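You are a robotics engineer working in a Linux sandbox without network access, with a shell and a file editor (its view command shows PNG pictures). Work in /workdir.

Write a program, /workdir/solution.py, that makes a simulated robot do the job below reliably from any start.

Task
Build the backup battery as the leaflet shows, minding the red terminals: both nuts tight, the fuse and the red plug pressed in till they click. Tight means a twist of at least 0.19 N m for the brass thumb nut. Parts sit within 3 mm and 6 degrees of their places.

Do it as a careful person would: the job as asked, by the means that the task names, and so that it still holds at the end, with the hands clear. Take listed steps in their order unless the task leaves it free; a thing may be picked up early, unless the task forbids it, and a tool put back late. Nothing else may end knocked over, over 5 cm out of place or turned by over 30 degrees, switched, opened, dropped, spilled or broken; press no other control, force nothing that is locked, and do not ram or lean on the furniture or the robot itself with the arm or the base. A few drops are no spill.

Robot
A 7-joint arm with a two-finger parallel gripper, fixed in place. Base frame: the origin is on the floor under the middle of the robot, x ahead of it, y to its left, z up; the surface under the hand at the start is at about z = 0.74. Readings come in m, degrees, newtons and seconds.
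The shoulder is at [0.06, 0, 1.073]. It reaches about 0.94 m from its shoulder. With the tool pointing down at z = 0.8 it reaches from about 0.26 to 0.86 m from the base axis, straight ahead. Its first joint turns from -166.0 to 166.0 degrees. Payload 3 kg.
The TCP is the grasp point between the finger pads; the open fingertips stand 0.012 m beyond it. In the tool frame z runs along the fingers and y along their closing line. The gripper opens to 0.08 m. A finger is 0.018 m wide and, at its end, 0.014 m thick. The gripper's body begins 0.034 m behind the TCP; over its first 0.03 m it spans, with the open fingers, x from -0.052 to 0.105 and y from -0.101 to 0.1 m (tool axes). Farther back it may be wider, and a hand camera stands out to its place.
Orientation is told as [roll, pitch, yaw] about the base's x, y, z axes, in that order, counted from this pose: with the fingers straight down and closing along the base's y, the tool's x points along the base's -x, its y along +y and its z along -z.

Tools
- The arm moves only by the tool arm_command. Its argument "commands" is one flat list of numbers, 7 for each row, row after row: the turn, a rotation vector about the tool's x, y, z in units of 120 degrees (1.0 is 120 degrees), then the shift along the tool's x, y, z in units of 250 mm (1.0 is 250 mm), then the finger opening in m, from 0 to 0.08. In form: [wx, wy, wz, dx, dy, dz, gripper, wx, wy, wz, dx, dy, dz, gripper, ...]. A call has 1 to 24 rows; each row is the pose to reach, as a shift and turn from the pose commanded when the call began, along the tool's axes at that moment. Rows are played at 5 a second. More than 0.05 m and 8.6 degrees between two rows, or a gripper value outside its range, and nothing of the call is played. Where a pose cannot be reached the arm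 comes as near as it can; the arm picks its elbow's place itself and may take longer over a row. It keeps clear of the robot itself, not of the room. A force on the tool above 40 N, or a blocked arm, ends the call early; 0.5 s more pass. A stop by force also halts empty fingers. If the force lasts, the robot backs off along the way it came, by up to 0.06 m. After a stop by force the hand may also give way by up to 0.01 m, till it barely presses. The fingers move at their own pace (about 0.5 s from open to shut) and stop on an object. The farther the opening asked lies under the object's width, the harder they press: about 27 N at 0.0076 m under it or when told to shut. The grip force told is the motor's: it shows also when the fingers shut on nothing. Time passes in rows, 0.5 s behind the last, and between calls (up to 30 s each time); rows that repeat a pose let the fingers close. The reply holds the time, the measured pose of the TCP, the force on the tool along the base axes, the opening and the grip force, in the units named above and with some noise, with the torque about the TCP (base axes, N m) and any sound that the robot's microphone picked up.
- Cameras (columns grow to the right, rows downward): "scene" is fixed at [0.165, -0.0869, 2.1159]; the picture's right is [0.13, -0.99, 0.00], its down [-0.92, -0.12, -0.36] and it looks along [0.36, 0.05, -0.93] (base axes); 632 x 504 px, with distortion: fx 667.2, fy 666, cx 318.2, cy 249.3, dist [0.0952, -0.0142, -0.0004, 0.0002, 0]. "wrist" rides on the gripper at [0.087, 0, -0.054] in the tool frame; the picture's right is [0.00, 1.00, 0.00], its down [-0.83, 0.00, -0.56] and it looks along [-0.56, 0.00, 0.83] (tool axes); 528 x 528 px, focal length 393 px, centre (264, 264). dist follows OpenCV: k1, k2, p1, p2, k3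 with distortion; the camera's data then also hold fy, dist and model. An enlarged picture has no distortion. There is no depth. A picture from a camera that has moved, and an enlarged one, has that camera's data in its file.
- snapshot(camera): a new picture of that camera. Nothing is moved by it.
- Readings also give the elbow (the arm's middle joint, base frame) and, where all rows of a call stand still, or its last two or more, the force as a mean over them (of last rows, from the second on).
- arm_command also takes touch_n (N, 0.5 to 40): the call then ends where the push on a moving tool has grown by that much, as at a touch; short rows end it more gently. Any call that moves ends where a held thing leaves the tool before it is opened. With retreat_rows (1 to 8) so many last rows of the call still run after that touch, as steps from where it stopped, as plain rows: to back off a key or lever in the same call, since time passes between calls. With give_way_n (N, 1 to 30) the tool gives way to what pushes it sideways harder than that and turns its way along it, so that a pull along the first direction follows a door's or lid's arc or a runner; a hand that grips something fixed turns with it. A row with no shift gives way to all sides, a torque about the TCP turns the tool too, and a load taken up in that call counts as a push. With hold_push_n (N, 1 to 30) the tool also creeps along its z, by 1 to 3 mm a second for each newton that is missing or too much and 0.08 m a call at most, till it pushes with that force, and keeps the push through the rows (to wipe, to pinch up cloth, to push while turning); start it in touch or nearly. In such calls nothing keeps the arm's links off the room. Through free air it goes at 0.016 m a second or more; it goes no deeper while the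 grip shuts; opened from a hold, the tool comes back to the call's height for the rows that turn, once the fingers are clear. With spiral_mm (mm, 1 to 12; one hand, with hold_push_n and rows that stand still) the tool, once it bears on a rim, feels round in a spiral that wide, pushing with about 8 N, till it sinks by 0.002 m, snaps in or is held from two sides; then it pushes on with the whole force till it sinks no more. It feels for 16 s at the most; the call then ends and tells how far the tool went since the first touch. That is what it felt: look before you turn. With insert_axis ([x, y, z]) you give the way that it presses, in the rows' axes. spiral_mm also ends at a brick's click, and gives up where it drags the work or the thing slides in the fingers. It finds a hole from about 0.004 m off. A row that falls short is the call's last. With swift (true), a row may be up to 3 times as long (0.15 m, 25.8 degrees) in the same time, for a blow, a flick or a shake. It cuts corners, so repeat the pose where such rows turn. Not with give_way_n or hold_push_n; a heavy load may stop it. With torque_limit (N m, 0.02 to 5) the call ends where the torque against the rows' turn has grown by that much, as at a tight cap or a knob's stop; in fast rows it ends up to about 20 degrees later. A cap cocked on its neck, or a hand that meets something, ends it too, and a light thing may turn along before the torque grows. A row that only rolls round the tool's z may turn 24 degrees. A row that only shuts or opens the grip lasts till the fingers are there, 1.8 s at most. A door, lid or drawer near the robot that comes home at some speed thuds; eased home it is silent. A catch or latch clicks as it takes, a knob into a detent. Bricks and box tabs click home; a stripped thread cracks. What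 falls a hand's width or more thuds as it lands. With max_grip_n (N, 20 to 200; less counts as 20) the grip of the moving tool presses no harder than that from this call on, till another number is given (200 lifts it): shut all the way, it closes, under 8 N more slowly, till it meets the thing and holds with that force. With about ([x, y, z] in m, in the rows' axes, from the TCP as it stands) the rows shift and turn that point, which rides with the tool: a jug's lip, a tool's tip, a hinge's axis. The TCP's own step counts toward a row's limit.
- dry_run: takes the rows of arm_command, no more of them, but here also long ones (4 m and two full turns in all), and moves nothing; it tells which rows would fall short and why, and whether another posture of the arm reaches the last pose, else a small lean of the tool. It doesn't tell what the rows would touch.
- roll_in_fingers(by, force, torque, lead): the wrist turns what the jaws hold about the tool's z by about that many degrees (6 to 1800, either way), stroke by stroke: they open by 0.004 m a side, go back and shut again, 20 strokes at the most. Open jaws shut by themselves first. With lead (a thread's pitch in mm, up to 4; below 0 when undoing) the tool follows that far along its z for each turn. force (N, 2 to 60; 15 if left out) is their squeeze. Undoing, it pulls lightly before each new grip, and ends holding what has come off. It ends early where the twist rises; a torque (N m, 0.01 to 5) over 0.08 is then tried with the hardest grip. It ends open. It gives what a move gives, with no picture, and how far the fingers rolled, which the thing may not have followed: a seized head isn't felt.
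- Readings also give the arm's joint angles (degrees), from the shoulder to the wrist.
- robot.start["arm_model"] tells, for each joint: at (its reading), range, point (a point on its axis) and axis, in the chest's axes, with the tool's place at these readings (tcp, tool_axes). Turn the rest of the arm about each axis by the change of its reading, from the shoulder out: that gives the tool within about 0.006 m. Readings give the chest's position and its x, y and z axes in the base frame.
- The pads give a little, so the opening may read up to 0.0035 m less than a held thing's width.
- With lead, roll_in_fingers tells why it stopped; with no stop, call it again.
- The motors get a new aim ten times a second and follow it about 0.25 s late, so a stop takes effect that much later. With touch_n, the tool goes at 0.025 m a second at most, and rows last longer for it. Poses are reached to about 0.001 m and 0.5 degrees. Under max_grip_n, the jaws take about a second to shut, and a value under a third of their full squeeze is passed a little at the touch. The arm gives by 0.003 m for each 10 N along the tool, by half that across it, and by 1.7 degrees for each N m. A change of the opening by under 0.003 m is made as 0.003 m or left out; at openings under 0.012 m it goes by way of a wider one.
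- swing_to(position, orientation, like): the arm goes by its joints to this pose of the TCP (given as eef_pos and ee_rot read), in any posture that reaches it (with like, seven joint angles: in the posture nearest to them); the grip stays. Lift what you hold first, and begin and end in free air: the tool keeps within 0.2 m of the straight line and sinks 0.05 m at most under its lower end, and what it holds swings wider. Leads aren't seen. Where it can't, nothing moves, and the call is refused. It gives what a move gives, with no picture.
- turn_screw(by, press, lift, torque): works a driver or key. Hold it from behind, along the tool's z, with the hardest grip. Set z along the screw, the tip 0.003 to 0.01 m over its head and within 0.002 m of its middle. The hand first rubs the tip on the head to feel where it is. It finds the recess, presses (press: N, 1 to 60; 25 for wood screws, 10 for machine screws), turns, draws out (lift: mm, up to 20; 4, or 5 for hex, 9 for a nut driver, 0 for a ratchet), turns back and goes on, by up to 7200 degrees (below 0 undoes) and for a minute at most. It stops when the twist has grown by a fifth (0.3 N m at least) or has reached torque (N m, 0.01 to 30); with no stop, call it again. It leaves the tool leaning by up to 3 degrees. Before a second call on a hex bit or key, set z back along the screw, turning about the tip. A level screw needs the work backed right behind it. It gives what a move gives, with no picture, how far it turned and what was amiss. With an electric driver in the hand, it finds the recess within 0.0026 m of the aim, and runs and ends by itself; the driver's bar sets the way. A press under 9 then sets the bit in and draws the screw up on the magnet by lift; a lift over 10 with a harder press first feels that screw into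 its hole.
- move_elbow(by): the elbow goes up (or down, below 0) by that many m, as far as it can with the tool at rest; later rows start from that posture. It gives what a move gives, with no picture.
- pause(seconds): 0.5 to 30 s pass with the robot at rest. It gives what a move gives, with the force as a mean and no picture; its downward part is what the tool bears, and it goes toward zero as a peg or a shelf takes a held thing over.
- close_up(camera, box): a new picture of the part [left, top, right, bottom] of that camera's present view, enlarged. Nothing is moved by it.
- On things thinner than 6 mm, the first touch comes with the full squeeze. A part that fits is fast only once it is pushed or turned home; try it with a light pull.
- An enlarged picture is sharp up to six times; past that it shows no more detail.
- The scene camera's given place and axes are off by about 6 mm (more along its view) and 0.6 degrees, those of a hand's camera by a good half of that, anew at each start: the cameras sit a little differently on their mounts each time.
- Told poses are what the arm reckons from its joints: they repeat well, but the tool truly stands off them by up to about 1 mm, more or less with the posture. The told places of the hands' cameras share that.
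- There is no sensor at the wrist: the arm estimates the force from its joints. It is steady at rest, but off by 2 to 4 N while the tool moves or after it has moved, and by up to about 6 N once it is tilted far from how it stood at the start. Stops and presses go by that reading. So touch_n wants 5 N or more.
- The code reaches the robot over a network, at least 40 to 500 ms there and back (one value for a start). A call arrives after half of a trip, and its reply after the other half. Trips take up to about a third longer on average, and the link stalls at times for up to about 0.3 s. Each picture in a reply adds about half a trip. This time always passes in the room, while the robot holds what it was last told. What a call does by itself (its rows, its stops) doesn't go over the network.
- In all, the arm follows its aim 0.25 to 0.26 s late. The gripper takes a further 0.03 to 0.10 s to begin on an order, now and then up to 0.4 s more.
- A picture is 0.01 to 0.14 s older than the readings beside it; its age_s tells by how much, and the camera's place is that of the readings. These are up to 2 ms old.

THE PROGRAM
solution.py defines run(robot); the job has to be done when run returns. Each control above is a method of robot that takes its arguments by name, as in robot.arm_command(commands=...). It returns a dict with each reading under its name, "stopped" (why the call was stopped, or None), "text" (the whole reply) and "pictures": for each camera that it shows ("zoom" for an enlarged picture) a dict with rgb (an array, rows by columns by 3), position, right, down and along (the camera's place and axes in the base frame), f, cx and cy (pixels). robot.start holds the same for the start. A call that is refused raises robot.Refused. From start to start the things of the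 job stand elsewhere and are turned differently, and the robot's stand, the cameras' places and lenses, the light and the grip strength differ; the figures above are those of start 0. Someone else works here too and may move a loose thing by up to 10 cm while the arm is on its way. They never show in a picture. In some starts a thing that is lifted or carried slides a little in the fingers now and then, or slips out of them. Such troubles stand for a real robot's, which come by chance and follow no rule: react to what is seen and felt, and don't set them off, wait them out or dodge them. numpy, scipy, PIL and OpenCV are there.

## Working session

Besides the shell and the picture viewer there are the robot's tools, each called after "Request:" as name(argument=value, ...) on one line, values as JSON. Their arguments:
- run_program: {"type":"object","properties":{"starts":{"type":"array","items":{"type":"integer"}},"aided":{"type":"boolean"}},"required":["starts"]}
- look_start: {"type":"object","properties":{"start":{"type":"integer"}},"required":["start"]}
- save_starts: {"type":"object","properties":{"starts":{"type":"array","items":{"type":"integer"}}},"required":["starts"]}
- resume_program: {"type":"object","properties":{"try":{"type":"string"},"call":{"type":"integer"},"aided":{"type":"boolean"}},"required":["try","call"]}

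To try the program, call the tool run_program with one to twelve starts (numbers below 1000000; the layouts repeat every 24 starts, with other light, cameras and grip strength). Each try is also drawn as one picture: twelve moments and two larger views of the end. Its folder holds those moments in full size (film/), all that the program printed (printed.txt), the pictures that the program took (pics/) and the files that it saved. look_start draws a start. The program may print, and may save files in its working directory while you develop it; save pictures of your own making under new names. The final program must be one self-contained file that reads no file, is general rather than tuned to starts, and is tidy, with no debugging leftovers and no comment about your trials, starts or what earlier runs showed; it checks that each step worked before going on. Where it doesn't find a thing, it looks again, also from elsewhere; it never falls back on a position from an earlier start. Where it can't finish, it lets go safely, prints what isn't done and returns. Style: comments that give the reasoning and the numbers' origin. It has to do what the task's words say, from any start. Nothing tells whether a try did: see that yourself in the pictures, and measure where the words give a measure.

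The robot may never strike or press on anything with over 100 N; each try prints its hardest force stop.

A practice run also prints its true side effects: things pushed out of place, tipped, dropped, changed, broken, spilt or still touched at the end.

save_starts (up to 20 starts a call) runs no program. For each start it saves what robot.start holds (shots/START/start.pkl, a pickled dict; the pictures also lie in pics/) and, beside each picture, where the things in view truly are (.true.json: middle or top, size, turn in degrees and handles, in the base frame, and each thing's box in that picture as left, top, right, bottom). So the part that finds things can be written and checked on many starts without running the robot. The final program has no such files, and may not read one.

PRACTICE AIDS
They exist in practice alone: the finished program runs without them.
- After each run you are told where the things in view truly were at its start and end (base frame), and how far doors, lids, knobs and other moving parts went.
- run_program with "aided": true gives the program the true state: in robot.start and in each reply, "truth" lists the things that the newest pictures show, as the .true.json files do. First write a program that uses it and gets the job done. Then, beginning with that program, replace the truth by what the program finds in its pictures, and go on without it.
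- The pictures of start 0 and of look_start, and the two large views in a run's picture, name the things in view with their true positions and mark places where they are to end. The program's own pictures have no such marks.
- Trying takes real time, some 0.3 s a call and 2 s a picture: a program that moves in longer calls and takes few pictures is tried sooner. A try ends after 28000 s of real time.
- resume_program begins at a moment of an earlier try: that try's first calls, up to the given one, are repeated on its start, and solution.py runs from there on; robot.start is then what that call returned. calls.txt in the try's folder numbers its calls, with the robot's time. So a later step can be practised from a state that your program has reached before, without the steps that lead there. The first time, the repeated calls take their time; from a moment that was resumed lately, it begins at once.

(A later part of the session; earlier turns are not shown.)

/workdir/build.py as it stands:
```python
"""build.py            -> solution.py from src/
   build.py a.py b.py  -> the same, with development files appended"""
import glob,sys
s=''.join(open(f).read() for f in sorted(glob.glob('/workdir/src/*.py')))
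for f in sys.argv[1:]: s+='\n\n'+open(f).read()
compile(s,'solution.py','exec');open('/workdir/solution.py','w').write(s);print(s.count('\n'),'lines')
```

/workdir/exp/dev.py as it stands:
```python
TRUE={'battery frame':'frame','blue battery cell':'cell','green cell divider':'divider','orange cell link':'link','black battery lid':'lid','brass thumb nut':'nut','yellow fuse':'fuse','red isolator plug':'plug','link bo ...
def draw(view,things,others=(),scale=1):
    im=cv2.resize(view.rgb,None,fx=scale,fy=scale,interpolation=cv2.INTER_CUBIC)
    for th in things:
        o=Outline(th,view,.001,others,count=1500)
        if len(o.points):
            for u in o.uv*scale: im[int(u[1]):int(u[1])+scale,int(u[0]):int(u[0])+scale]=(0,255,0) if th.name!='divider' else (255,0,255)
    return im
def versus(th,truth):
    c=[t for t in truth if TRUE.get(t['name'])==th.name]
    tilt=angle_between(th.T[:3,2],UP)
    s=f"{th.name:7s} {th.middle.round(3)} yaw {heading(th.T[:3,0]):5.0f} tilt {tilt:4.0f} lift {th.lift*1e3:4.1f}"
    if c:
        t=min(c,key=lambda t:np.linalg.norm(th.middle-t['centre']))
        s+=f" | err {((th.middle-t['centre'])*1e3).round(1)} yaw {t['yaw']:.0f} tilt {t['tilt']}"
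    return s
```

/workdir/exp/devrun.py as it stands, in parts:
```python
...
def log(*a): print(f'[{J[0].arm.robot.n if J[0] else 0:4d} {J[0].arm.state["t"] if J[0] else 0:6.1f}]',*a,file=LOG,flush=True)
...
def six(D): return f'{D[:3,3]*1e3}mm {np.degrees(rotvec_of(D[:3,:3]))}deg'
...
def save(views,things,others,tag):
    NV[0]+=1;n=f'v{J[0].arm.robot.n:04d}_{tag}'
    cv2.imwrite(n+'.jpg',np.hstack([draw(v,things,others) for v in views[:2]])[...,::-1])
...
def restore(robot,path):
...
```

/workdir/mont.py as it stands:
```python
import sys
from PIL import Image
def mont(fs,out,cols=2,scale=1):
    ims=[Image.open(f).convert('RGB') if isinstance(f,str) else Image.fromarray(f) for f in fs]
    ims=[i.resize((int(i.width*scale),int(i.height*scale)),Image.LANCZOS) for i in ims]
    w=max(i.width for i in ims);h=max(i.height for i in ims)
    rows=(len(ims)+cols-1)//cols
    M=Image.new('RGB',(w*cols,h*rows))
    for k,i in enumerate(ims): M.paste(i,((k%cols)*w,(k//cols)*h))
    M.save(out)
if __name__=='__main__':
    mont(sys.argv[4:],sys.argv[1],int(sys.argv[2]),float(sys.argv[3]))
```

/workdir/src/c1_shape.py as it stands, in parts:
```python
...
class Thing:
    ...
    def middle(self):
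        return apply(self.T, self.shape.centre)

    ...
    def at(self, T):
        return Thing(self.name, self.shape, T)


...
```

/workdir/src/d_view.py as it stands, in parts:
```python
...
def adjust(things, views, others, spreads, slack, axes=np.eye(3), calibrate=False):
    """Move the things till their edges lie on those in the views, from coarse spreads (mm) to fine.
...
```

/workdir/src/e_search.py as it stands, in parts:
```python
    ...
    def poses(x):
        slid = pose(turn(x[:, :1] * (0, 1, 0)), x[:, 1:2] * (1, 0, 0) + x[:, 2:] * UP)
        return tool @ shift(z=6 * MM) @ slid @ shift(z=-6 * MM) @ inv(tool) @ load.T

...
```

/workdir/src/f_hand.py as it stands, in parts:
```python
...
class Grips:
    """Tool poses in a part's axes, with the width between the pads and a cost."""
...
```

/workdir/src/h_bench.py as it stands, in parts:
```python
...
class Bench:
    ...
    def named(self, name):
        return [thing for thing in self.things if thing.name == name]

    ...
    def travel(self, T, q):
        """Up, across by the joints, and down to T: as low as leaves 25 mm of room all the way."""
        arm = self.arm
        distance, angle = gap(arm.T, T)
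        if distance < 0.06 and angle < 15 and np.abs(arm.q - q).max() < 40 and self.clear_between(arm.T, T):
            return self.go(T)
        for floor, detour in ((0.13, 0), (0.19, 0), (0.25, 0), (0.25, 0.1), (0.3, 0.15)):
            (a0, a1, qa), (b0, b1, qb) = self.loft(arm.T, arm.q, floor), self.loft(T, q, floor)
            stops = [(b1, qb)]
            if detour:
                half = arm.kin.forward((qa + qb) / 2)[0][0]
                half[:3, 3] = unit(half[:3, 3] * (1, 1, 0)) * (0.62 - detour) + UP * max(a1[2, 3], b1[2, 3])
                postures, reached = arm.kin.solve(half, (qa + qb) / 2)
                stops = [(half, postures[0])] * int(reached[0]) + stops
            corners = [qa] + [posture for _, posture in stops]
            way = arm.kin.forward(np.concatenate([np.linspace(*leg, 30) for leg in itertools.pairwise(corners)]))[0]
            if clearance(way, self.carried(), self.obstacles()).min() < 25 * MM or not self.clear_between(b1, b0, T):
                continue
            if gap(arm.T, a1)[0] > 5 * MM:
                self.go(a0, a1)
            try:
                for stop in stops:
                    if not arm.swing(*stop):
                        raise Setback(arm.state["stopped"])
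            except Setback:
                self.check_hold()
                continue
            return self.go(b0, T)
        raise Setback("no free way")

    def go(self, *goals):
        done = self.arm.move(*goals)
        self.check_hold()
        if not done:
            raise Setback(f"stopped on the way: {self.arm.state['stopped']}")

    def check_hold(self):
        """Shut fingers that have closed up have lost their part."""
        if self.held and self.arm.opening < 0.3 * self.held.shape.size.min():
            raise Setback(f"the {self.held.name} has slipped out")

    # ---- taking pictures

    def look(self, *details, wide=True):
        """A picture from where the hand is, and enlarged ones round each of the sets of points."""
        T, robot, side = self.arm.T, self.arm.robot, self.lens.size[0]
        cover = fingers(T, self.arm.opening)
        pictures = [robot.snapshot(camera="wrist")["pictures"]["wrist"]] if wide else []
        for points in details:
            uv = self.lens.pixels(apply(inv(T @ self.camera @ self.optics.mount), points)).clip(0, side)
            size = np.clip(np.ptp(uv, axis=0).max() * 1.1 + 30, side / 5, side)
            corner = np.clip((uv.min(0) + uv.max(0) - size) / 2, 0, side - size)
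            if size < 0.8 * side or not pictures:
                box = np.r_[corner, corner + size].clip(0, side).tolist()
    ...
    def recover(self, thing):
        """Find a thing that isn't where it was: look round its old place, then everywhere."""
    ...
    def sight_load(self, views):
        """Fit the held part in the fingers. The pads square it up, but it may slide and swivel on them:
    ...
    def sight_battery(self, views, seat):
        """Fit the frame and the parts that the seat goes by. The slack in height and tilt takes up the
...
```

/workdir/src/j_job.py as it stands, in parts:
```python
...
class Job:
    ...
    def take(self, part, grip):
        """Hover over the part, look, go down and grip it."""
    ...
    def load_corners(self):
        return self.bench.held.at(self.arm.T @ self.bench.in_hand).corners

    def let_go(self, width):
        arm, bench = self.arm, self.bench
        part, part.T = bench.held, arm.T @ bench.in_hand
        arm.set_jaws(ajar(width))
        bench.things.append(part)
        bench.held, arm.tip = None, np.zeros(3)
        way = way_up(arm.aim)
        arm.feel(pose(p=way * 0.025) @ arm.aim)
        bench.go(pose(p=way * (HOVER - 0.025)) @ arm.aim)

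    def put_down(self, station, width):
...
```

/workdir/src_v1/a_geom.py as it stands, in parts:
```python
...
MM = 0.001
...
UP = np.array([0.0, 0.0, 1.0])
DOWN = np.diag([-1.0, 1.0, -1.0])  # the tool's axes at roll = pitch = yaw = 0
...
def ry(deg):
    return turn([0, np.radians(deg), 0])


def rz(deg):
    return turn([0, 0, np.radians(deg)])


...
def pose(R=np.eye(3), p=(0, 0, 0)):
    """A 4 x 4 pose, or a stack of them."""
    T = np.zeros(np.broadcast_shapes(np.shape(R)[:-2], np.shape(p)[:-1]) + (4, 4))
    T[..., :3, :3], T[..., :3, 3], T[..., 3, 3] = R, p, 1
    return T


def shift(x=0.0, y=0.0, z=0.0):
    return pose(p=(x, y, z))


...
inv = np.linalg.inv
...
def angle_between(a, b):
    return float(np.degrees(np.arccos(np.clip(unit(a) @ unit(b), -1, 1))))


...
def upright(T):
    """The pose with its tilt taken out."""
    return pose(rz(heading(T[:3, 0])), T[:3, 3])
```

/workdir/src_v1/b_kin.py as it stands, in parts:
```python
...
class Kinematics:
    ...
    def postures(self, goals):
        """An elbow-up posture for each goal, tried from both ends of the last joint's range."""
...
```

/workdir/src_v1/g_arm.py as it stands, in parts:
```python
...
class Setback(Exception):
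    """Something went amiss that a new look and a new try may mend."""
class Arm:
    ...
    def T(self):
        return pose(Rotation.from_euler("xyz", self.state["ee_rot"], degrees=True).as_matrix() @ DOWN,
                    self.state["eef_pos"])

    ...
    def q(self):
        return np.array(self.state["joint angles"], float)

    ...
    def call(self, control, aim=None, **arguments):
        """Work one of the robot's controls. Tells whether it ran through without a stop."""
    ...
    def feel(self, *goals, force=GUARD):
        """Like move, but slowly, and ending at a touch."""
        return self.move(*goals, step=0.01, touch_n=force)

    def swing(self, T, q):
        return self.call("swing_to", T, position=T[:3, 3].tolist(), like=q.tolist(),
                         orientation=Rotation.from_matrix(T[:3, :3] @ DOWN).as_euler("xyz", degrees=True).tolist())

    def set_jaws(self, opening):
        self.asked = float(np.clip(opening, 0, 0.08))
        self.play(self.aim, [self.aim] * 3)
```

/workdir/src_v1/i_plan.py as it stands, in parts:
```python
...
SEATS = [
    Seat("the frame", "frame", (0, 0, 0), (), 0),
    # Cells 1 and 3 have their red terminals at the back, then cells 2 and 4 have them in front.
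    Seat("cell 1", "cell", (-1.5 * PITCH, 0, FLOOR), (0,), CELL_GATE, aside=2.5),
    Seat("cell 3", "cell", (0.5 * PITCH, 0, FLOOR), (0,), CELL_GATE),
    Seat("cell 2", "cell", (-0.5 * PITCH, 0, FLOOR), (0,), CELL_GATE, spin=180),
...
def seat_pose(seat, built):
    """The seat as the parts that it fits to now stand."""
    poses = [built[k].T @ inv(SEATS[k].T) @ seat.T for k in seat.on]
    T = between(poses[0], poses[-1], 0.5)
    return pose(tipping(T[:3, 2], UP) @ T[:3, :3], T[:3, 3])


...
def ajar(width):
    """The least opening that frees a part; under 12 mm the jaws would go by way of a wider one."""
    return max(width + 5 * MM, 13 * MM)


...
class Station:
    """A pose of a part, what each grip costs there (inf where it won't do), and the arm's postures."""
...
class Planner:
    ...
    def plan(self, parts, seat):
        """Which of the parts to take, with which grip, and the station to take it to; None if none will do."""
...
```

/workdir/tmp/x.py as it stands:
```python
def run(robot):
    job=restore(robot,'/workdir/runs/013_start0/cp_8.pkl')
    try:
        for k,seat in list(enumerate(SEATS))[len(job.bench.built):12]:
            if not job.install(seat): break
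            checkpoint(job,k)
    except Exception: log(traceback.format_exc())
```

Request:
resume_program(try="013_start0", call=302)

```text
start 0: the program ran to its end; ended at 471 s after 37 calls; force stops 0; side effects: none; picture: runs/014_start0/film.png
truly, at the start (base frame, m): battery frame middle [0.643, -0.114, 0.821], turned -88.0 degrees; blue battery cell middle [0.621, 0.326, 0.79], turned -75.0 degrees; blue battery cell middle [0.581, 0.108, 0.79], turned 83.0 degrees; blue battery cell middle [0.762, 0.168, 0.79], turned -168.0 degrees; blue battery cell middle [0.578, 0.268, 0.79], turned 90.0 degrees; green cell divider middle [0.669, 0.164, 0.796], turned -85.0 degrees; orange cell link middle [0.48, -0.413, 0.753], turned -170.0 degrees; green cell divider middle [0.673, 0.121, 0.796], turned -85.0 degrees; orange cell link middle [0.74, -0.192, 0.753], turned -6.0 degrees; green cell divider middle [0.676, 0.084, 0.796], turned -85.0 degrees; orange cell link middle [0.756, -0.143, 0.753], turned -152.0 degrees; black battery lid middle [0.878, -0.243, 0.764], turned -4.0 degrees; brass thumb nut middle [0.59, 0.016, 0.748], turned -86.0 degrees; brass thumb nut middle [0.556, -0.122, 0.748], turned -64.0 degrees; yellow fuse middle [0.641, 0.019, 0.744], turned -65.0 degrees; red isolator plug middle [0.461, -0.355, 0.749], turned 105.0 degrees
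truly, at the end (base frame, m): battery frame middle [0.643, -0.114, 0.821], turned -88.0 degrees; blue battery cell middle [0.643, -0.099, 0.799], turned 92.0 degrees; blue battery cell middle [0.645, -0.16, 0.799], turned 92.0 degrees; blue battery cell middle [0.644, -0.129, 0.799], turned -88.0 degrees; blue battery cell middle [0.641, -0.069, 0.799], turned -88.0 degrees; green cell divider middle [0.645, -0.144, 0.813], turned -88.0 degrees; orange cell link middle [0.661, -0.114, 0.853], turned 93.0 degrees; green cell divider middle [0.643, -0.114, 0.813], turned 92.0 degrees; orange cell link middle [0.466, 0.209, 0.762], turned 7.0 degrees; green cell divider middle [0.643, -0.084, 0.813], turned 92.0 degrees; orange cell link middle [0.756, -0.143, 0.753], turned -152.0 degrees; black battery lid middle [0.878, -0.243, 0.764], turned -4.0 degrees; brass thumb nut middle [0.59, 0.016, 0.748], turned -86.0 degrees; brass thumb nut middle [0.556, -0.122, 0.748], turned -64.0 degrees; yellow fuse middle [0.641, 0.019, 0.744], turned -65.0 degrees; red isolator plug middle [0.461, -0.355, 0.749], turned 105.0 degrees
the left front link: the link has slipped out
```

```bash
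cd /workdir && cut -c1-220 runs/014_start0/log.txt; tail -n 38 runs/014_start0/calls.txt | tr '\n' ';'
```

```text
[ 303  413.2] plan the left front link cost 5.8 at [ 0.74 -0.19  0.75] w 14.0 tcp [ 0.29  0.   18.78] lean 6>6 table [0.47 0.21 0.74] 4.3s
[ 308  425.8]   inspect [0.86 0.67] [-0.11  0.1   0.  ]mm [-0.    0.    0.17]deg lift -0.0 tilt 0
[ 316  437.2]   load 0.72 [-0.21  0.28  0.22]mm [ 0.06 -0.07  0.13]deg g 0.014
[ 320  443.6]   load 0.81 [-0.45  0.17 -0.22]mm [-0.18  0.39 -0.06]deg g 0.014
[ 325  451.0] plan the left front link cost 1.7 at [0.47 0.21 0.75] w 14.0 tcp [-0.   -1.83 26.61] lean 12>12 seat 0.8s
[ 331  458.1]   inspect [0.85 0.82] [ 0.2  -0.42 -0.01]mm [0.02 0.08 0.05]deg lift -0.0 tilt 0
[ 339  468.7]    ! arm_command stopped in row 5: the held thing left the tool; the commanded pose is now the measured one F [-0.5, 2.2, -0.3] g 0.0 ['heard: thud', 'stopped in row 5: the held thing left the tool; the com
[ 339  470.5] PRINT the left front link: the link has slipped out
[ 339  470.5] Traceback (most recent call last):
  File "solution.py", line 1725, in run
    if not job.install(seat): break
           ~~~~~~~~~~~^^^^^^
  File "solution.py", line 1628, in install
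    self.insert(station, grip.widths[0])
    ~~~~~~~~~~~^^^^^^^^^^^^^^^^^^^^^^^^^
  File "solution.py", line 1573, in insert
    bench.travel(tool(station.rise), Station(bench, bench.held, station.T, grip, seat, room=0).postures[0])
    ~~~~~~~~~~~~^^^^^^^^^^^^^^^^^^^^^^^^^^^^^^^^^^^^^^^^^^^^^^^^^^^^^^^^^^^^^^^^^^^^^^^^^^^^^^^^^^^^^^^^^^^
  File "solution.py", line 1116, in travel
    self.go(a0, a1)
    ~~~~~~~^^^^^^^^
  File "solution.py", line 1129, in go
    self.check_hold()
    ~~~~~~~~~~~~~~~^^
  File "solution.py", line 1136, in check_hold
    raise Setback(f"the {self.held.name} has slipped out")
<run_path>.Setback: the link has slipped out

302 410.3 s close_up;303 413.2 s pause;304 419.1 s arm_command;305 424.2 s swing_to;306 425.8 s arm_command;307 426.0 s snapshot;308 426.3 s close_up;309 428.9 s arm_command;310 430.0 s arm_command;311 432.0 s arm_command;312 432.9 s arm_command;313 434.4 s arm_command;314 435.9 s arm_command;315 437.2 s arm_command;316 437.3 s close_up;317 439.4 s arm_command;318 441.9 s swing_to;319 443.6 s arm_command;320 443.7 s close_up;321 445.1 s arm_command;322 446.6 s arm_command;323 448.1 s arm_command;324 449.7 s arm_command;325 451.0 s arm_command;326 453.2 s arm_command;327 454.5 s arm_command;328 457.1 s swing_to;329 458.1 s arm_command;330 458.3 s snapshot;331 458.5 s close_up;332 460.5 s arm_command;333 461.6 s arm_command;334 463.6 s arm_command;335 464.5 s arm_command;336 465.9 s arm_command;337 467.4 s arm_command;338 468.7 s arm_command;339 470.5 s arm_command;
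```

View /workdir/runs/014_start0/film.png

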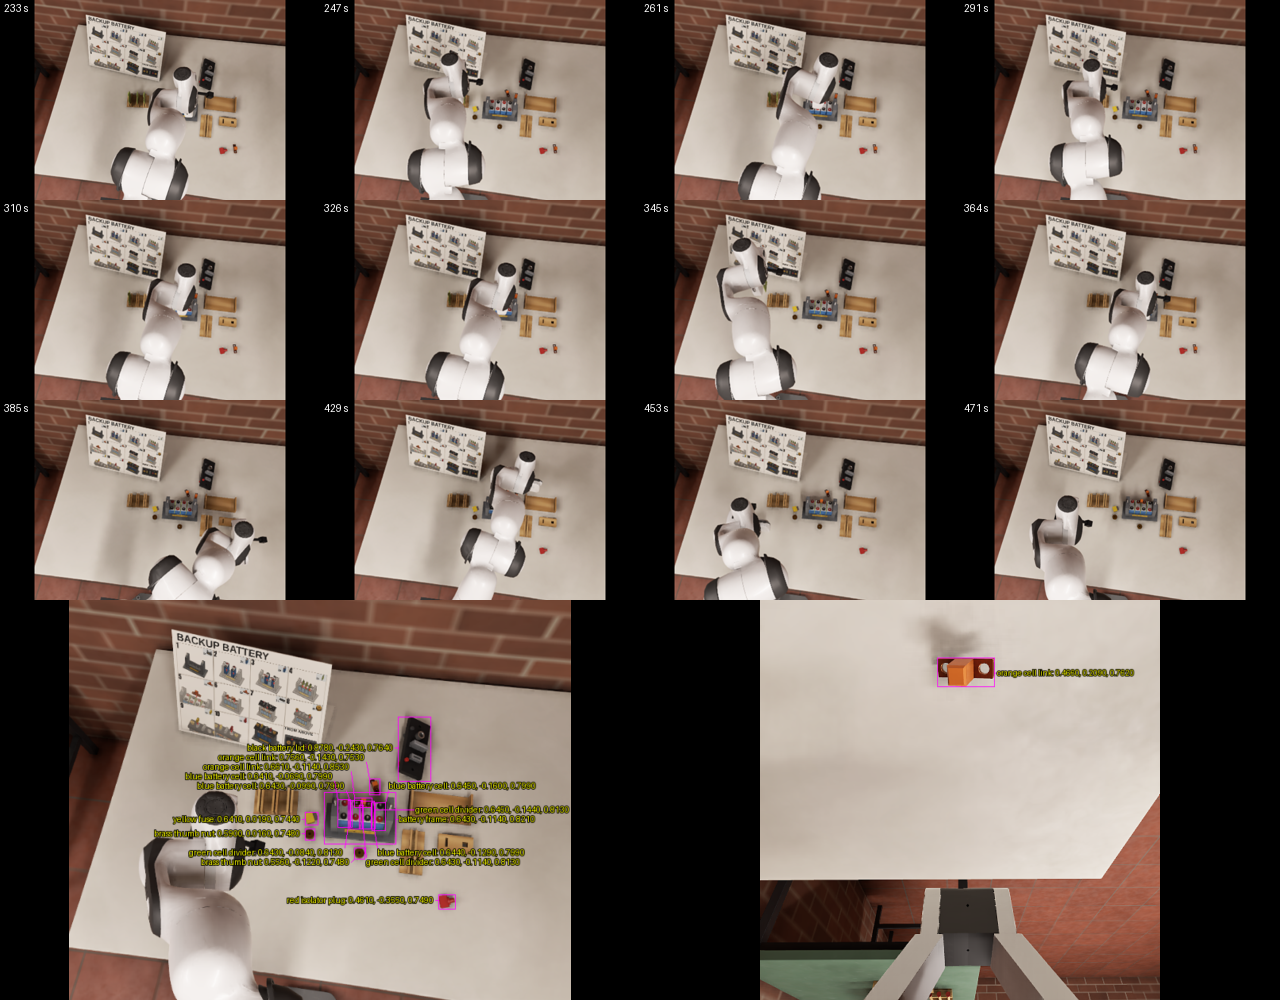

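```bash
cd /workdir
python3 - <<'EOF'
p='src/h_bench.py';s=open(p).read()
a=s.index('    def check_hold');b=s.index('    # ---- taking pictures')
s=s[:a]+'''    def check_hold(self):
        """Shut fingers that have closed up have lost their part. It is looked for once it lies still."""
        if self.held and self.arm.opening < 0.3 * self.held.shape.size.min():
            part = self.release()
            part.T = shift(z=-part.lift) @ part.T
            self.arm.set_jaws(0.06)
            self.recover(part)
            raise Setback(f"the {part.name} slipped out of the fingers")

    def release(self):
        """Count the held part among the things on the table again."""
        part, part.T = self.held, self.arm.T @ self.in_hand
        self.things.append(part)
        self.held, self.arm.tip = None, np.zeros(3)
        return part

'''+s[b:]
s=s.replace('''            try:
                for stop in stops:
                    if not arm.swing(*stop):
                        raise Setback(arm.state["stopped"])
            except Setback:
                self.check_hold()
                continue
            return self.go(b0, T)''','''            try:
                swung = all(arm.swing(*stop) for stop in stops)
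            except Setback:
                continue
            self.check_hold()
            if swung:
                return self.go(b0, T)''')
open(p,'w').write(s)
p='src/j_job.py';s=open(p).read()
s=s.replace('''        part, part.T = bench.held, arm.T @ bench.in_hand
        arm.set_jaws(ajar(width))
        bench.things.append(part)
        bench.held, arm.tip = None, np.zeros(3)
''','''        bench.check_hold()
        bench.release()
        arm.set_jaws(ajar(width))
''')
open(p,'w').write(s)
EOF
python3 build.py exp/devrun.py exp/hooks.py tmp/x.py
```

```text
1736 lines
```

Request:
resume_program(try="013_start0", call=302)

```text
start 0: the program ran to its end; ended at 614 s after 142 calls; force stops 0; side effects: none; picture: runs/015_start0/film.png
truly, at the start (base frame, m): battery frame middle [0.643, -0.114, 0.821], turned -88.0 degrees; blue battery cell middle [0.621, 0.326, 0.79], turned -75.0 degrees; blue battery cell middle [0.581, 0.108, 0.79], turned 83.0 degrees; blue battery cell middle [0.762, 0.168, 0.79], turned -168.0 degrees; blue battery cell middle [0.578, 0.268, 0.79], turned 90.0 degrees; green cell divider middle [0.669, 0.164, 0.796], turned -85.0 degrees; orange cell link middle [0.48, -0.413, 0.753], turned -170.0 degrees; green cell divider middle [0.673, 0.121, 0.796], turned -85.0 degrees; orange cell link middle [0.74, -0.192, 0.753], turned -6.0 degrees; green cell divider middle [0.676, 0.084, 0.796], turned -85.0 degrees; orange cell link middle [0.756, -0.143, 0.753], turned -152.0 degrees; black battery lid middle [0.878, -0.243, 0.764], turned -4.0 degrees; brass thumb nut middle [0.59, 0.016, 0.748], turned -86.0 degrees; brass thumb nut middle [0.556, -0.122, 0.748], turned -64.0 degrees; yellow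 fuse middle [0.641, 0.019, 0.744], turned -65.0 degrees; red isolator plug middle [0.461, -0.355, 0.749], turned 105.0 degrees
truly, at the end (base frame, m): battery frame middle [0.643, -0.114, 0.821], turned -88.0 degrees; blue battery cell middle [0.643, -0.099, 0.799], turned 92.0 degrees; blue battery cell middle [0.645, -0.16, 0.799], turned 92.0 degrees; blue battery cell middle [0.644, -0.129, 0.799], turned -88.0 degrees; blue battery cell middle [0.641, -0.069, 0.799], turned -88.0 degrees; green cell divider middle [0.645, -0.144, 0.813], turned -88.0 degrees; orange cell link middle [0.661, -0.114, 0.853], turned 93.0 degrees; green cell divider middle [0.643, -0.114, 0.813], turned 92.0 degrees; orange cell link middle [0.626, -0.145, 0.853], turned -88.0 degrees; black battery lid middle [0.643, -0.114, 0.878], turned -88.0 degrees; brass thumb nut middle [0.556, -0.122, 0.748], turned -64.0 degrees; yellow fuse middle [0.641, 0.019, 0.744], turned -65.0 degrees; red isolator plug middle [0.461, -0.355, 0.749], turned 105.0 degrees; link board middle [0.58, -0.26, 0.747], turned -90.0 degrees; lid rest middle [0.715, -0.325, 0.756], turned -90.0 degrees; divider rack middle [0.672, 0.122, 0.755], turned -85.0 degrees
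```

```bash
cd /workdir && cut -c1-200 runs/015_start0/log.txt; R=runs/015_start0; python3 mont.py tmp/m.jpg 2 1 $(ls $R/v*.jpg | tail -n 6)
```

```text
[ 303  413.2] plan the left front link cost 5.8 at [ 0.74 -0.19  0.75] w 14.0 tcp [ 0.29  0.   18.78] lean 6>6 table [0.47 0.21 0.74] 4.3s
[ 308  425.8]   inspect [0.86 0.68] [0.01 0.09 0.  ]mm [-0.    0.    0.14]deg lift -0.0 tilt 0
[ 316  437.2]   load 0.75 [0.07 0.3  0.43]mm [ 0.1  -0.18  0.17]deg g 0.014
[ 320  443.6]   load 0.80 [-0.45 -0.03 -0.29]mm [-0.11  0.42 -0.03]deg g 0.014
[ 325  450.8] plan the left front link cost 1.7 at [0.47 0.21 0.75] w 14.0 tcp [-0.   -1.83 26.61] lean 12>12 seat 0.8s
[ 331  457.9]   inspect [0.86 0.81] [ 0.43 -0.07 -1.04]mm [ 0.1  -0.14 -0.06]deg lift -0.0 tilt 0
[ 343  473.7]   load 0.81 [-0.17 -0.01 -1.13]mm [-0.64 -0.15 -0.6 ]deg g 0.0131
[ 343  473.7]   battery [0.53 0.49 0.56] [-0.18  0.22 -0.56]mm [-0.    0.   -0.15]deg
[ 346  477.6]   load 0.74 [-0.19  0.12  0.48]mm [0.23 0.   0.16]deg g 0.0131
[ 346  477.6]   battery [0.48 0.42 0.56] [ 0.04  0.16 -0.01]mm [ 0.   -0.    0.15]deg
[ 358  489.3]   battery [0.47 0.5  0.55] [ 0.21 -0.25  0.39]mm [ 0.   -0.   -0.14]deg
[ 358  489.3] VERIFY the left front link 0.80 [-0.11  0.05 -0.42]mm [0.07 0.07 0.29]deg
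[ 358  489.3] checkpoint 9 real 66
[ 358  489.3] plan the right front link cost 7.9 at [ 0.76 -0.14  0.75] w 14.0 tcp [ 0.   0.  21.8] lean 0>0 table [0.47 0.21 0.74] 3.9s
[ 364  504.4]   inspect [0.85 0.69] [-0.09 -0.5   0.  ]mm [0.   0.   0.13]deg lift -0.0 tilt 0
[ 372  515.4]   load 0.66 [ 0.39 -0.53 -0.44]mm [ 0.35 -0.3   0.02]deg g 0.0133
[ 376  525.9]   load 0.74 [-0.18  0.77 -0.02]mm [-0.28  0.01 -0.16]deg g 0.0133
[ 378  527.4]    ! arm_command stopped in row 3: the force on the tool changed by as much as was asked; the commanded pose now lies on the row's line, as far along as the tool got F [-0.2, -0.1, -0.7]
[ 381  533.6] plan the right front link cost 1.7 at [0.47 0.21 0.75] w 14.0 tcp [-0.   -1.83 26.61] lean 12>12 seat 0.4s
[ 387  541.1]   inspect [0.31 0.69] [-0.21  0.39 -1.04]mm [ 0.13 -0.1   0.03]deg lift -0.0 tilt 0
[ 399  557.7]   load 0.83 [-0.44 -0.46 -0.8 ]mm [-0.88 -0.38 -0.32]deg g 0.0131
[ 399  557.7]   battery [0.51 0.47 0.56] [-0.22 -0.52 -0.24]mm [0.   0.   0.17]deg
[ 402  561.5]   load 0.76 [ 0.14 -0.82  0.4 ]mm [0.29 0.45 0.34]deg g 0.0131
[ 402  561.5]   battery [0.44 0.48 0.54] [ 0.09  0.25 -0.61]mm [-0.   -0.   -0.06]deg
[ 418  576.7]   battery [0.49 0.5  0.54] [ 0.05 -0.23  0.37]mm [-0.   -0.    0.14]deg
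[ 418  576.7] VERIFY the right front link 0.76 [-0.46 -0.09 -0.46]mm [-0.15  0.05 -0.26]deg
[ 418  576.7] checkpoint 10 real 135
[ 418  576.7] plan the lid cost 2.8 at [ 0.88 -0.24  0.76] w 48.0 tcp [-1.4   0.   33.42] lean 40>30 seat 0.2s
[ 422  583.8]   inspect [0.88 0.7 ] [ 0.04 -0.03  0.02]mm [-0.   -0.01 -0.02]deg lift -0.0 tilt 28
[ 433  602.3]   load 0.61 [ 0.32 -0.46 -0.36]mm [-0.03  0.06  0.28]deg g 0.0481
[ 433  602.3]   battery [0.] [-0.01  0.08  0.15]mm [-0.  0. -0.]deg
[ 435  604.3]   load 0.66 [-0.38 -0.05  0.14]mm [-0.   -0.01 -0.19]deg g 0.0481
[ 435  604.3]   battery [0.] [ 0. -0. -0.]mm [ 0. -0. -0.]deg
[ 444  614.1]   battery [0.28] [-0.14 -0.37 -0.03]mm [ 0.   -0.   -0.65]deg
[ 444  614.1] VERIFY the lid 0.78 [-0.   -0.08 -0.06]mm [ 0.21 -0.02  0.38]deg
[ 444  614.1] checkpoint 11 real 166
```

View /workdir/tmp/m.jpg

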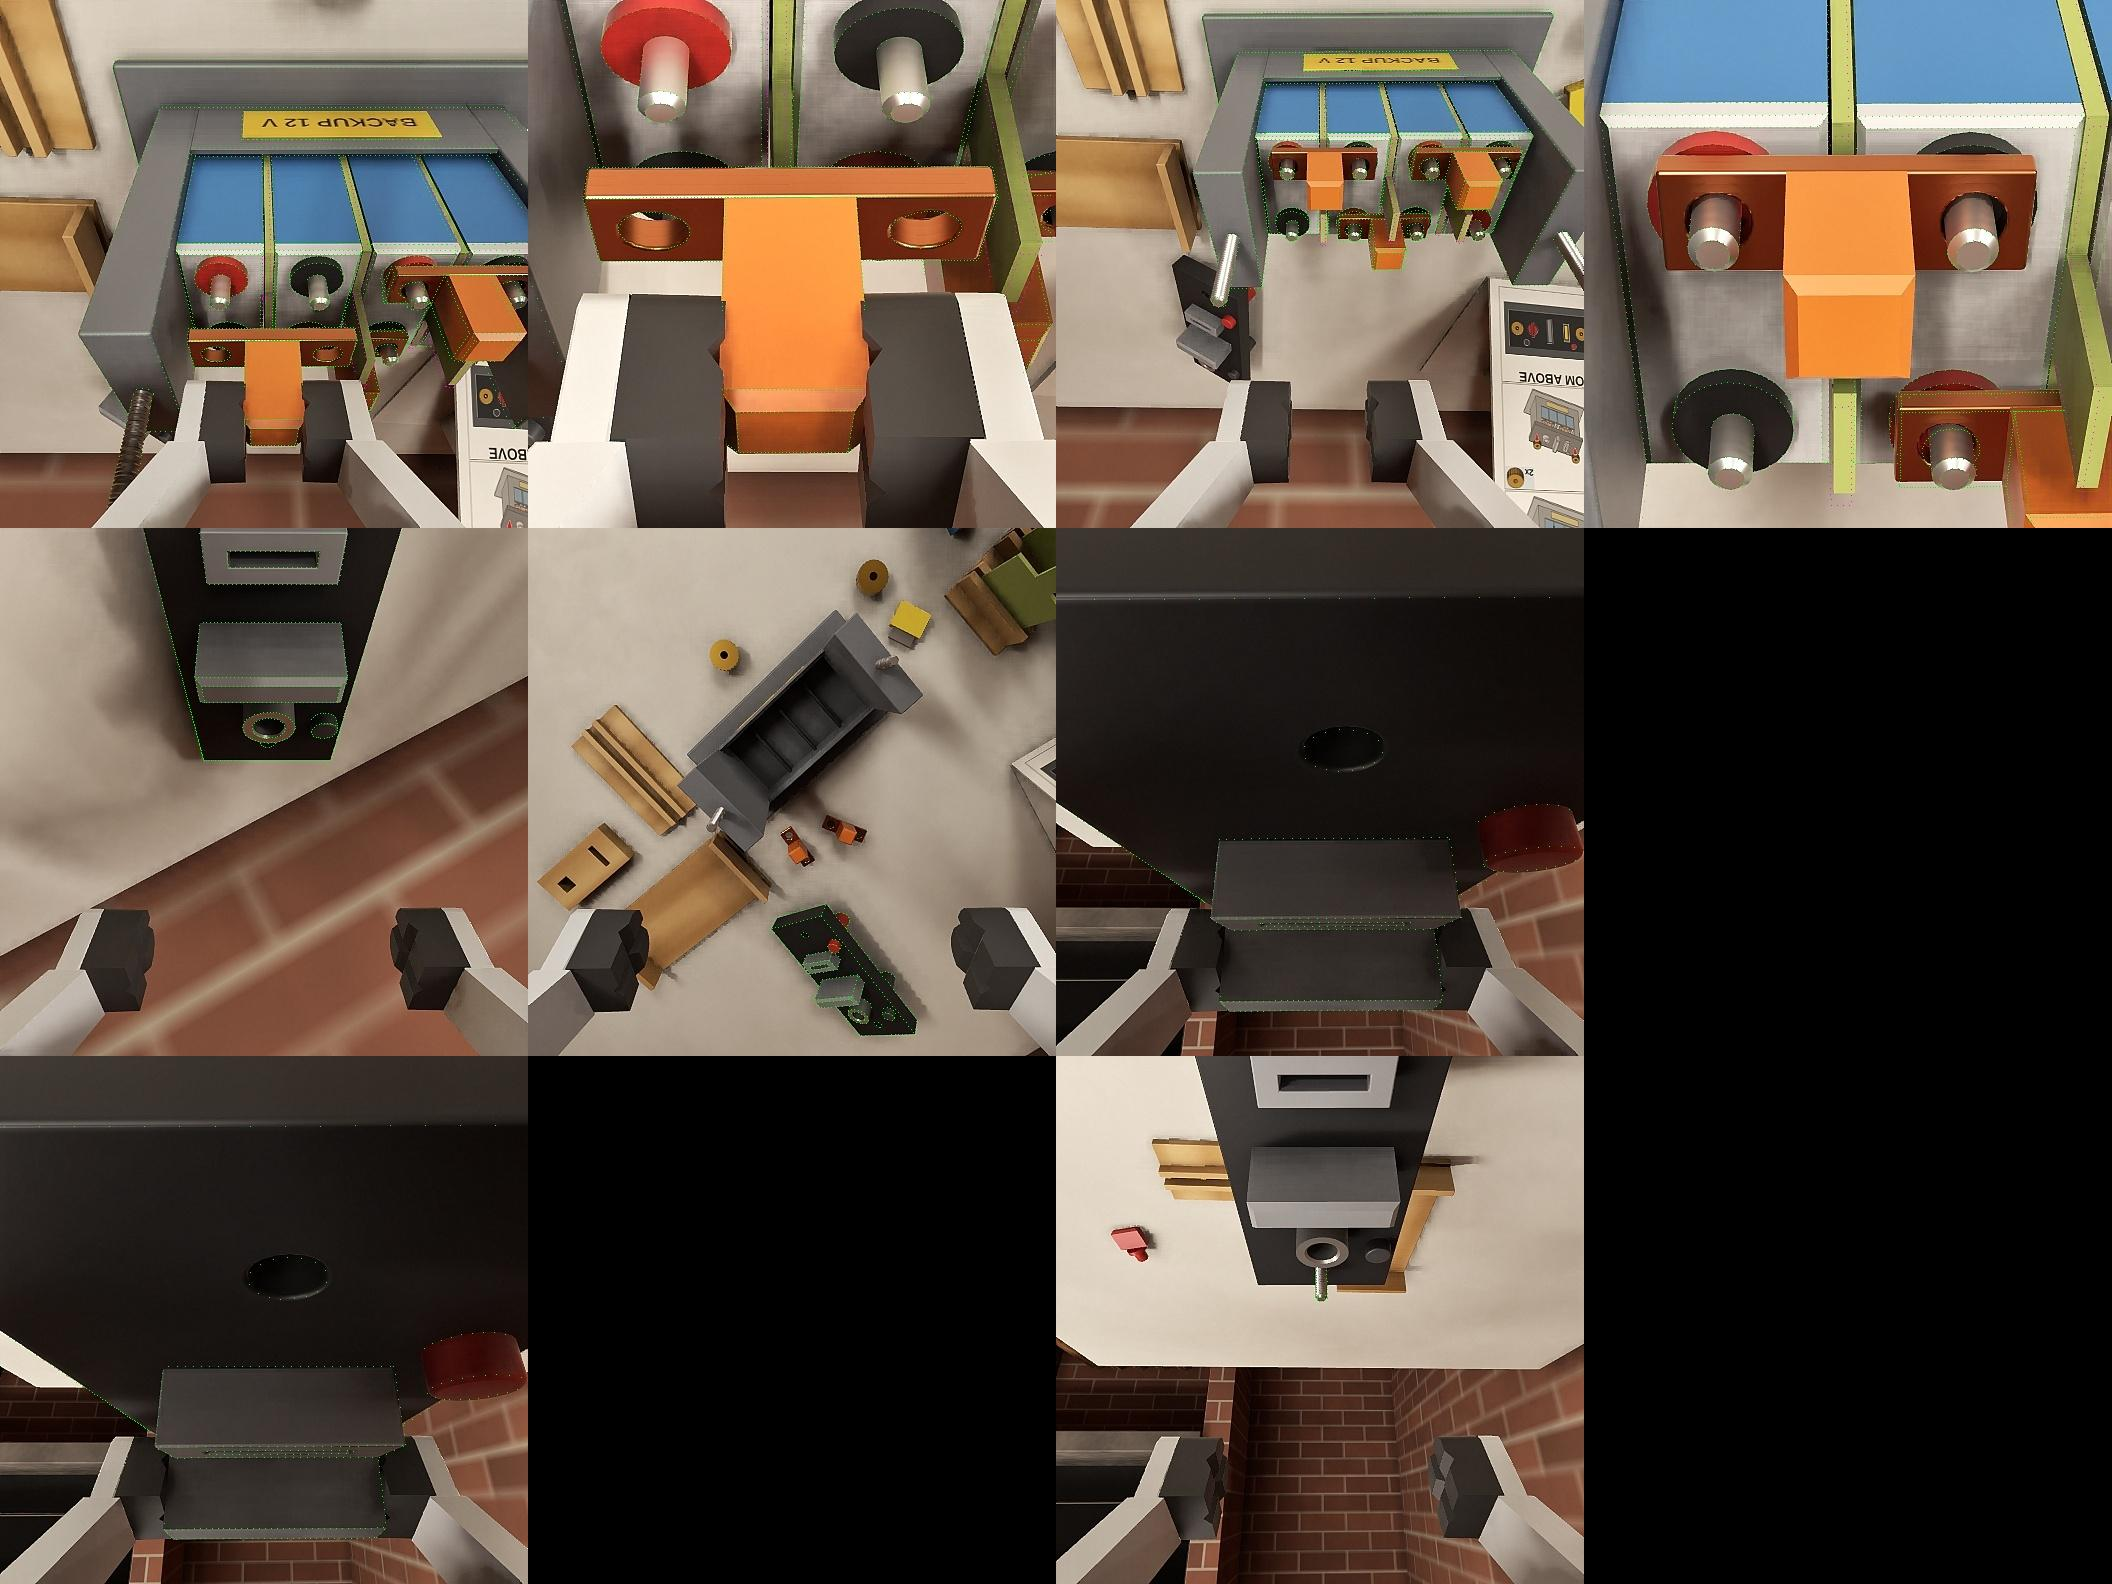

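```bash
cd /workdir
cat > tmp/x.py <<'EOF'
def run(robot):
    job=restore(robot,'/workdir/runs/015_start0/cp_11.pkl');arm,bench=job.arm,job.bench
    try:
        seat=SEATS[12];nut=min(bench.named('nut'),key=lambda t:-t.middle[1])
        S=seat_pose(seat,bench.built)
        # a vertical grip, closing line 45 degrees short of the frame's y
        best=None
        for a in (45,225):
            Gs=pose(rz(a)@DOWN,(0,0,.0155));q,ok=arm.kin.postures(S@Gs);log(a,q,ok)
            if ok[0] and (best is None or abs(q[0,6]+90)<best[0]): best=abs(q[0,6]+90),Gs,q[0]
        _,Gs,qs=best
        opts=Grips([pose(rz(a)@DOWN,(0,0,.0135)) for a in range(0,360,15)],[.025]*24,[0]*24)
        st=Station(bench,nut,nut.T,opts);g=st.costs.argmin();grip=Grips(opts.poses[[g]],[.025],[0])
        job.take(nut,grip)
        spin=pose(Gs[:3,:3]@grip.poses[0][:3,:3].T)
        tool=lambda up: seat_pose(seat,bench.built)@shift(z=up)@spin@inv(bench.in_hand)
        bench.travel(tool(seat.gate+.025),qs)
        def sight():
            views=bench.look(np.vstack([job.load_corners(),bench.held.at(tool(seat.gate)@bench.in_hand).corners]));bench.sight_load(views);bench.sight_battery(views,seat)
        sight();arm.feel(tool(seat.gate+.008));sight()
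        for _ in range(2): arm.feel(tool(seat.gate+.005));arm.feel(tool(seat.gate+.0015))
        H=lambda: (inv(seat_pose(seat,bench.built))@arm.T@bench.in_hand)
        log('over',six(H()))
        arm.feel(tool(seat.gate-.012),force=6);log('touch',six(H()),arm.state['wrist_force']);sight();log('seen',six(H()))
        nut=bench.held;ih=bench.in_hand
        for k in range(3):
            arm.call('roll_in_fingers',by=360,lead=1.0);log('rolled',six(H()),arm.q,arm.state['wrist_force'],arm.opening)
            views=bench.look(nut.at(arm.T@ih).corners);n=nut.at(arm.T@ih)
            e=adjust([n],views,bench.things,(3,1.5,.8,.5),(3,3,.01,2,2,5));log('  nut',e,six(inv(seat_pose(seat,bench.built))@n.T));save(views,[n],bench.things,'nut')
    except Exception: log(traceback.format_exc())
EOF
python3 build.py exp/devrun.py exp/hooks.py tmp/x.py
```

```text
1759 lines
```

Request:
resume_program(try="015_start0", call=444)

```text
start 0: the program ran to its end; ended at 619 s after 2 calls; force stops 0; side effects: none; picture: runs/016_start0/film.png
truly, at the start (base frame, m): battery frame middle [0.643, -0.114, 0.821], turned -88.0 degrees; blue battery cell middle [0.621, 0.326, 0.79], turned -75.0 degrees; blue battery cell middle [0.581, 0.108, 0.79], turned 83.0 degrees; blue battery cell middle [0.762, 0.168, 0.79], turned -168.0 degrees; blue battery cell middle [0.578, 0.268, 0.79], turned 90.0 degrees; green cell divider middle [0.669, 0.164, 0.796], turned -85.0 degrees; orange cell link middle [0.48, -0.413, 0.753], turned -170.0 degrees; green cell divider middle [0.673, 0.121, 0.796], turned -85.0 degrees; orange cell link middle [0.74, -0.192, 0.753], turned -6.0 degrees; green cell divider middle [0.676, 0.084, 0.796], turned -85.0 degrees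; orange cell link middle [0.756, -0.143, 0.753], turned -152.0 degrees; black battery lid middle [0.878, -0.243, 0.764], turned -4.0 degrees; brass thumb nut middle [0.59, 0.016, 0.748], turned -86.0 degrees; brass thumb nut middle [0.556, -0.122, 0.748], turned -64.0 degrees; yellow fuse middle [0.641, 0.019, 0.744], turned -65.0 degrees; red isolator plug middle [0.461, -0.355, 0.749], turned 105.0 degrees
truly, at the end (base frame, m): battery frame middle [0.643, -0.114, 0.821], turned -88.0 degrees; blue battery cell middle [0.643, -0.099, 0.799], turned 92.0 degrees; blue battery cell middle [0.645, -0.16, 0.799], turned 92.0 degrees; blue battery cell middle [0.644, -0.129, 0.799], turned -88.0 degrees; blue battery cell middle [0.641, -0.069, 0.799], turned -88.0 degrees; orange cell link middle [0.564, 0.326, 0.747], turned 22.0 degrees; orange cell link middle [0.47, 0.21, 0.753], turned 48.0 degrees; black battery lid middle [0.644, -0.114, 0.878], turned -87.0 degrees; brass thumb nut middle [0.556, -0.122, 0.748], turned -64.0 degrees; yellow fuse middle [0.641, 0.019, 0.744], turned -65.0 degrees; red isolator plug middle [0.461, -0.355, 0.749], turned 105.0 degrees; link board middle [0.58, -0.26, 0.747], turned -90.0 degrees; lid rest middle [0.715, -0.325, 0.756], turned -90.0 degrees; divider rack middle [0.672, 0.122, 0.755], turned -85.0 degrees; fuse block middle [0.615, -0.37, 0.748], turned -90.0 degrees
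```

```bash
cd /workdir && cut -c1-200 runs/016_start0/log.txt; diff <(head -n 444 runs/016_start0/calls.txt) <(head -n 444 runs/015_start0/calls.txt) | head -n 20; sed -n 335,345p runs/016_start0/calls.txt
```

```text
[ 445  617.3] 45 [[ -4.42  19.15   0.   120.14   0.    40.71  38.53]] [ True]
[ 445  617.3] 225 [[  -4.42   19.14    0.    120.15    0.     40.71 -141.46]] [ True]
[ 446  618.6] Traceback (most recent call last):
  File "solution.py", line 1743, in run
    job.take(nut,grip)
    ~~~~~~~~^^^^^^^^^^
  File "solution.py", line 1522, in take
    bench.travel(pose(p=way_up(tool) * HOVER) @ tool, station.postures[0])
    ~~~~~~~~~~~~^^^^^^^^^^^^^^^^^^^^^^^^^^^^^^^^^^^^^^^^^^^^^^^^^^^^^^^^^^
  File "solution.py", line 1124, in travel
    raise Setback("no free way")
<run_path>.Setback: no free way

339,428c339,428
< 339 470.5 s arm_command
< 340 472.9 s swing_to
< 341 474.0 s arm_command
< 342 474.2 s snapshot
< 343 474.4 s close_up
< 344 477.9 s arm_command
< 345 478.0 s snapshot
< 346 478.2 s close_up
< 347 479.9 s arm_command
< 348 480.8 s arm_command
< 349 481.6 s arm_command
< 350 482.5 s arm_command
< 351 483.4 s arm_command
< 352 484.3 s arm_command
< 353 485.2 s arm_command
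< 354 486.7 s arm_command
< 355 488.3 s arm_command
< 356 489.6 s arm_command
< 357 489.8 s snapshot
335 464.3 s arm_command
336 465.8 s arm_command
337 467.2 s arm_command
338 468.5 s arm_command
339 470.5 s arm_command
340 472.9 s swing_to
341 474.0 s arm_command
342 474.2 s snapshot
343 474.4 s close_up
344 477.9 s arm_command
345 478.0 s snapshot
```

View /workdir/runs/016_start0/film.png

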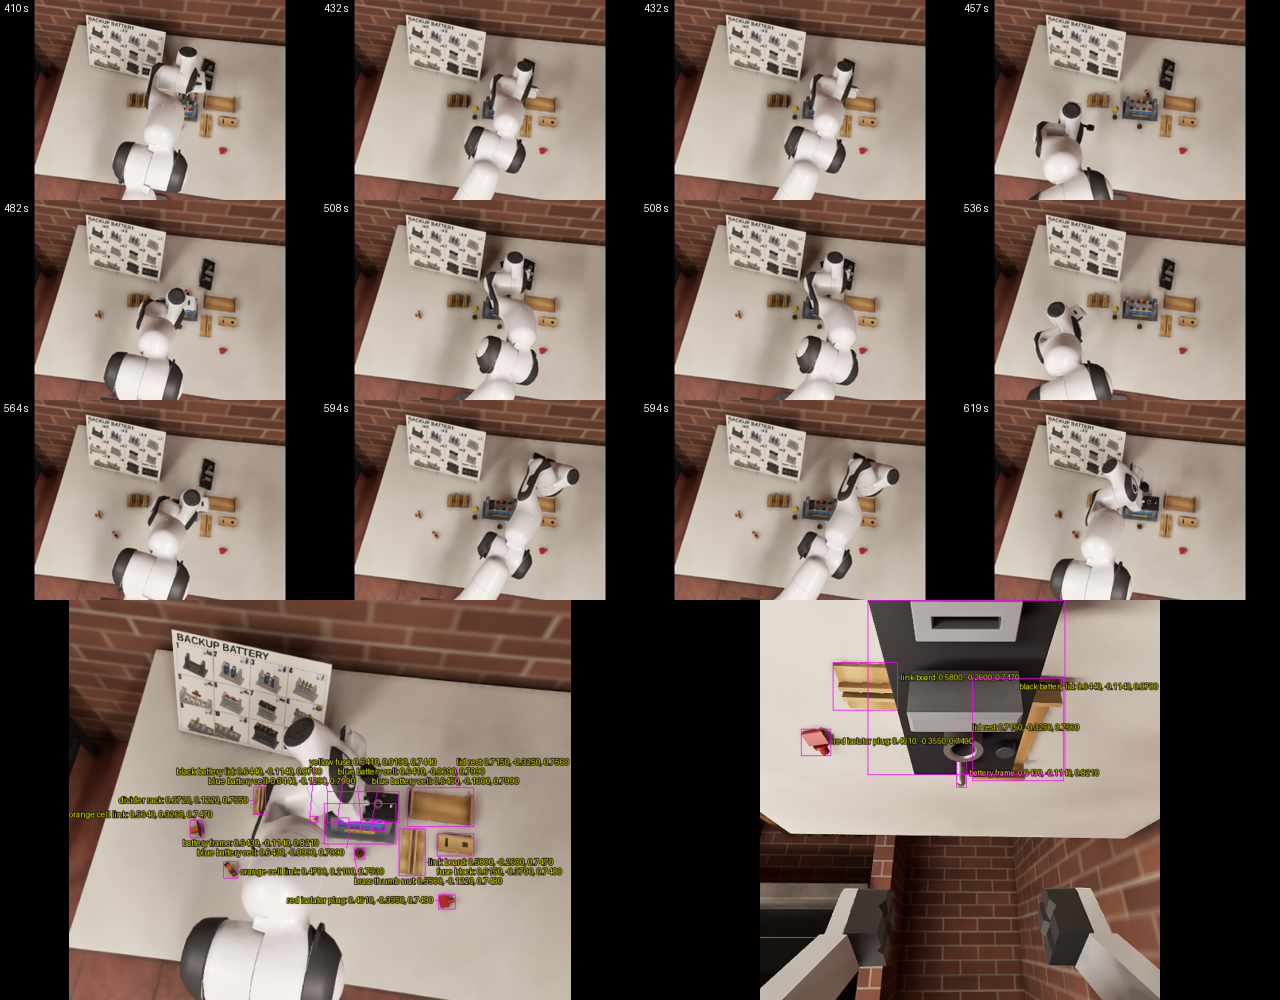

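```bash
cd /workdir && cp tmp/x.py tmp/x_nut.py && cat > tmp/x.py <<'EOF'
def run(robot):
    job=restore(robot,'/workdir/runs/011_start0/cp_0.pkl');arm,bench=job.arm,job.bench
    link=min(bench.named('link'),key=lambda t:t.middle[1]);seat=SEATS[8]
    def G(h,back,flip): 
        R=ry(12*(1 if flip else -1))@rz(0)@DOWN
        return pose(rz(90+180*flip))@pose(R,(np.array([0,0,h])-R[:,2]*(2.8+back))*MM)
    for rep in range(4):
      for h,back in ((18,6),(16,6),(16,3),(16,0)):
        try:
            if angle_between(link.T[:3,2],UP)>10:
                part,grip,st=job.planner.plan([link],seat)
                if st.seat: link=[l for l in bench.named('link') if l is not link][0]; part,grip,st=job.planner.plan([link],SEATS[9])
                if not st.seat: job.take(part,grip);job.put_down(st,grip.widths[0])
            opts=Grips([G(h,back,0),G(h,back,1)],[.014]*2,[0,0]);st=Station(bench,link,link.T,opts);g=st.costs.argmin()
            grip=Grips(opts.poses[[g]],[.014],[0]);log('GRIP',h,back,st.costs)
            job.take(link,grip);T=link.T
            bench.sight_load(bench.look(job.load_corners(),wide=False))
            A=arm.T;bench.go(shift(z=.05)@A,shift(.05,0,.05)@A,A)
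            bench.sight_load(bench.look(job.load_corners(),wide=False))
            tool=upright(T)@inv(bench.in_hand);bench.go(shift(z=.02)@tool);arm.feel(tool);job.let_go(.014)
        except Setback as e: log('setback',e,link.middle,angle_between(link.T[:3,2],UP))
        except Exception: log(traceback.format_exc());return
EOF
python3 build.py exp/devrun.py exp/hooks.py tmp/x.py
```

```text
1751 lines
```

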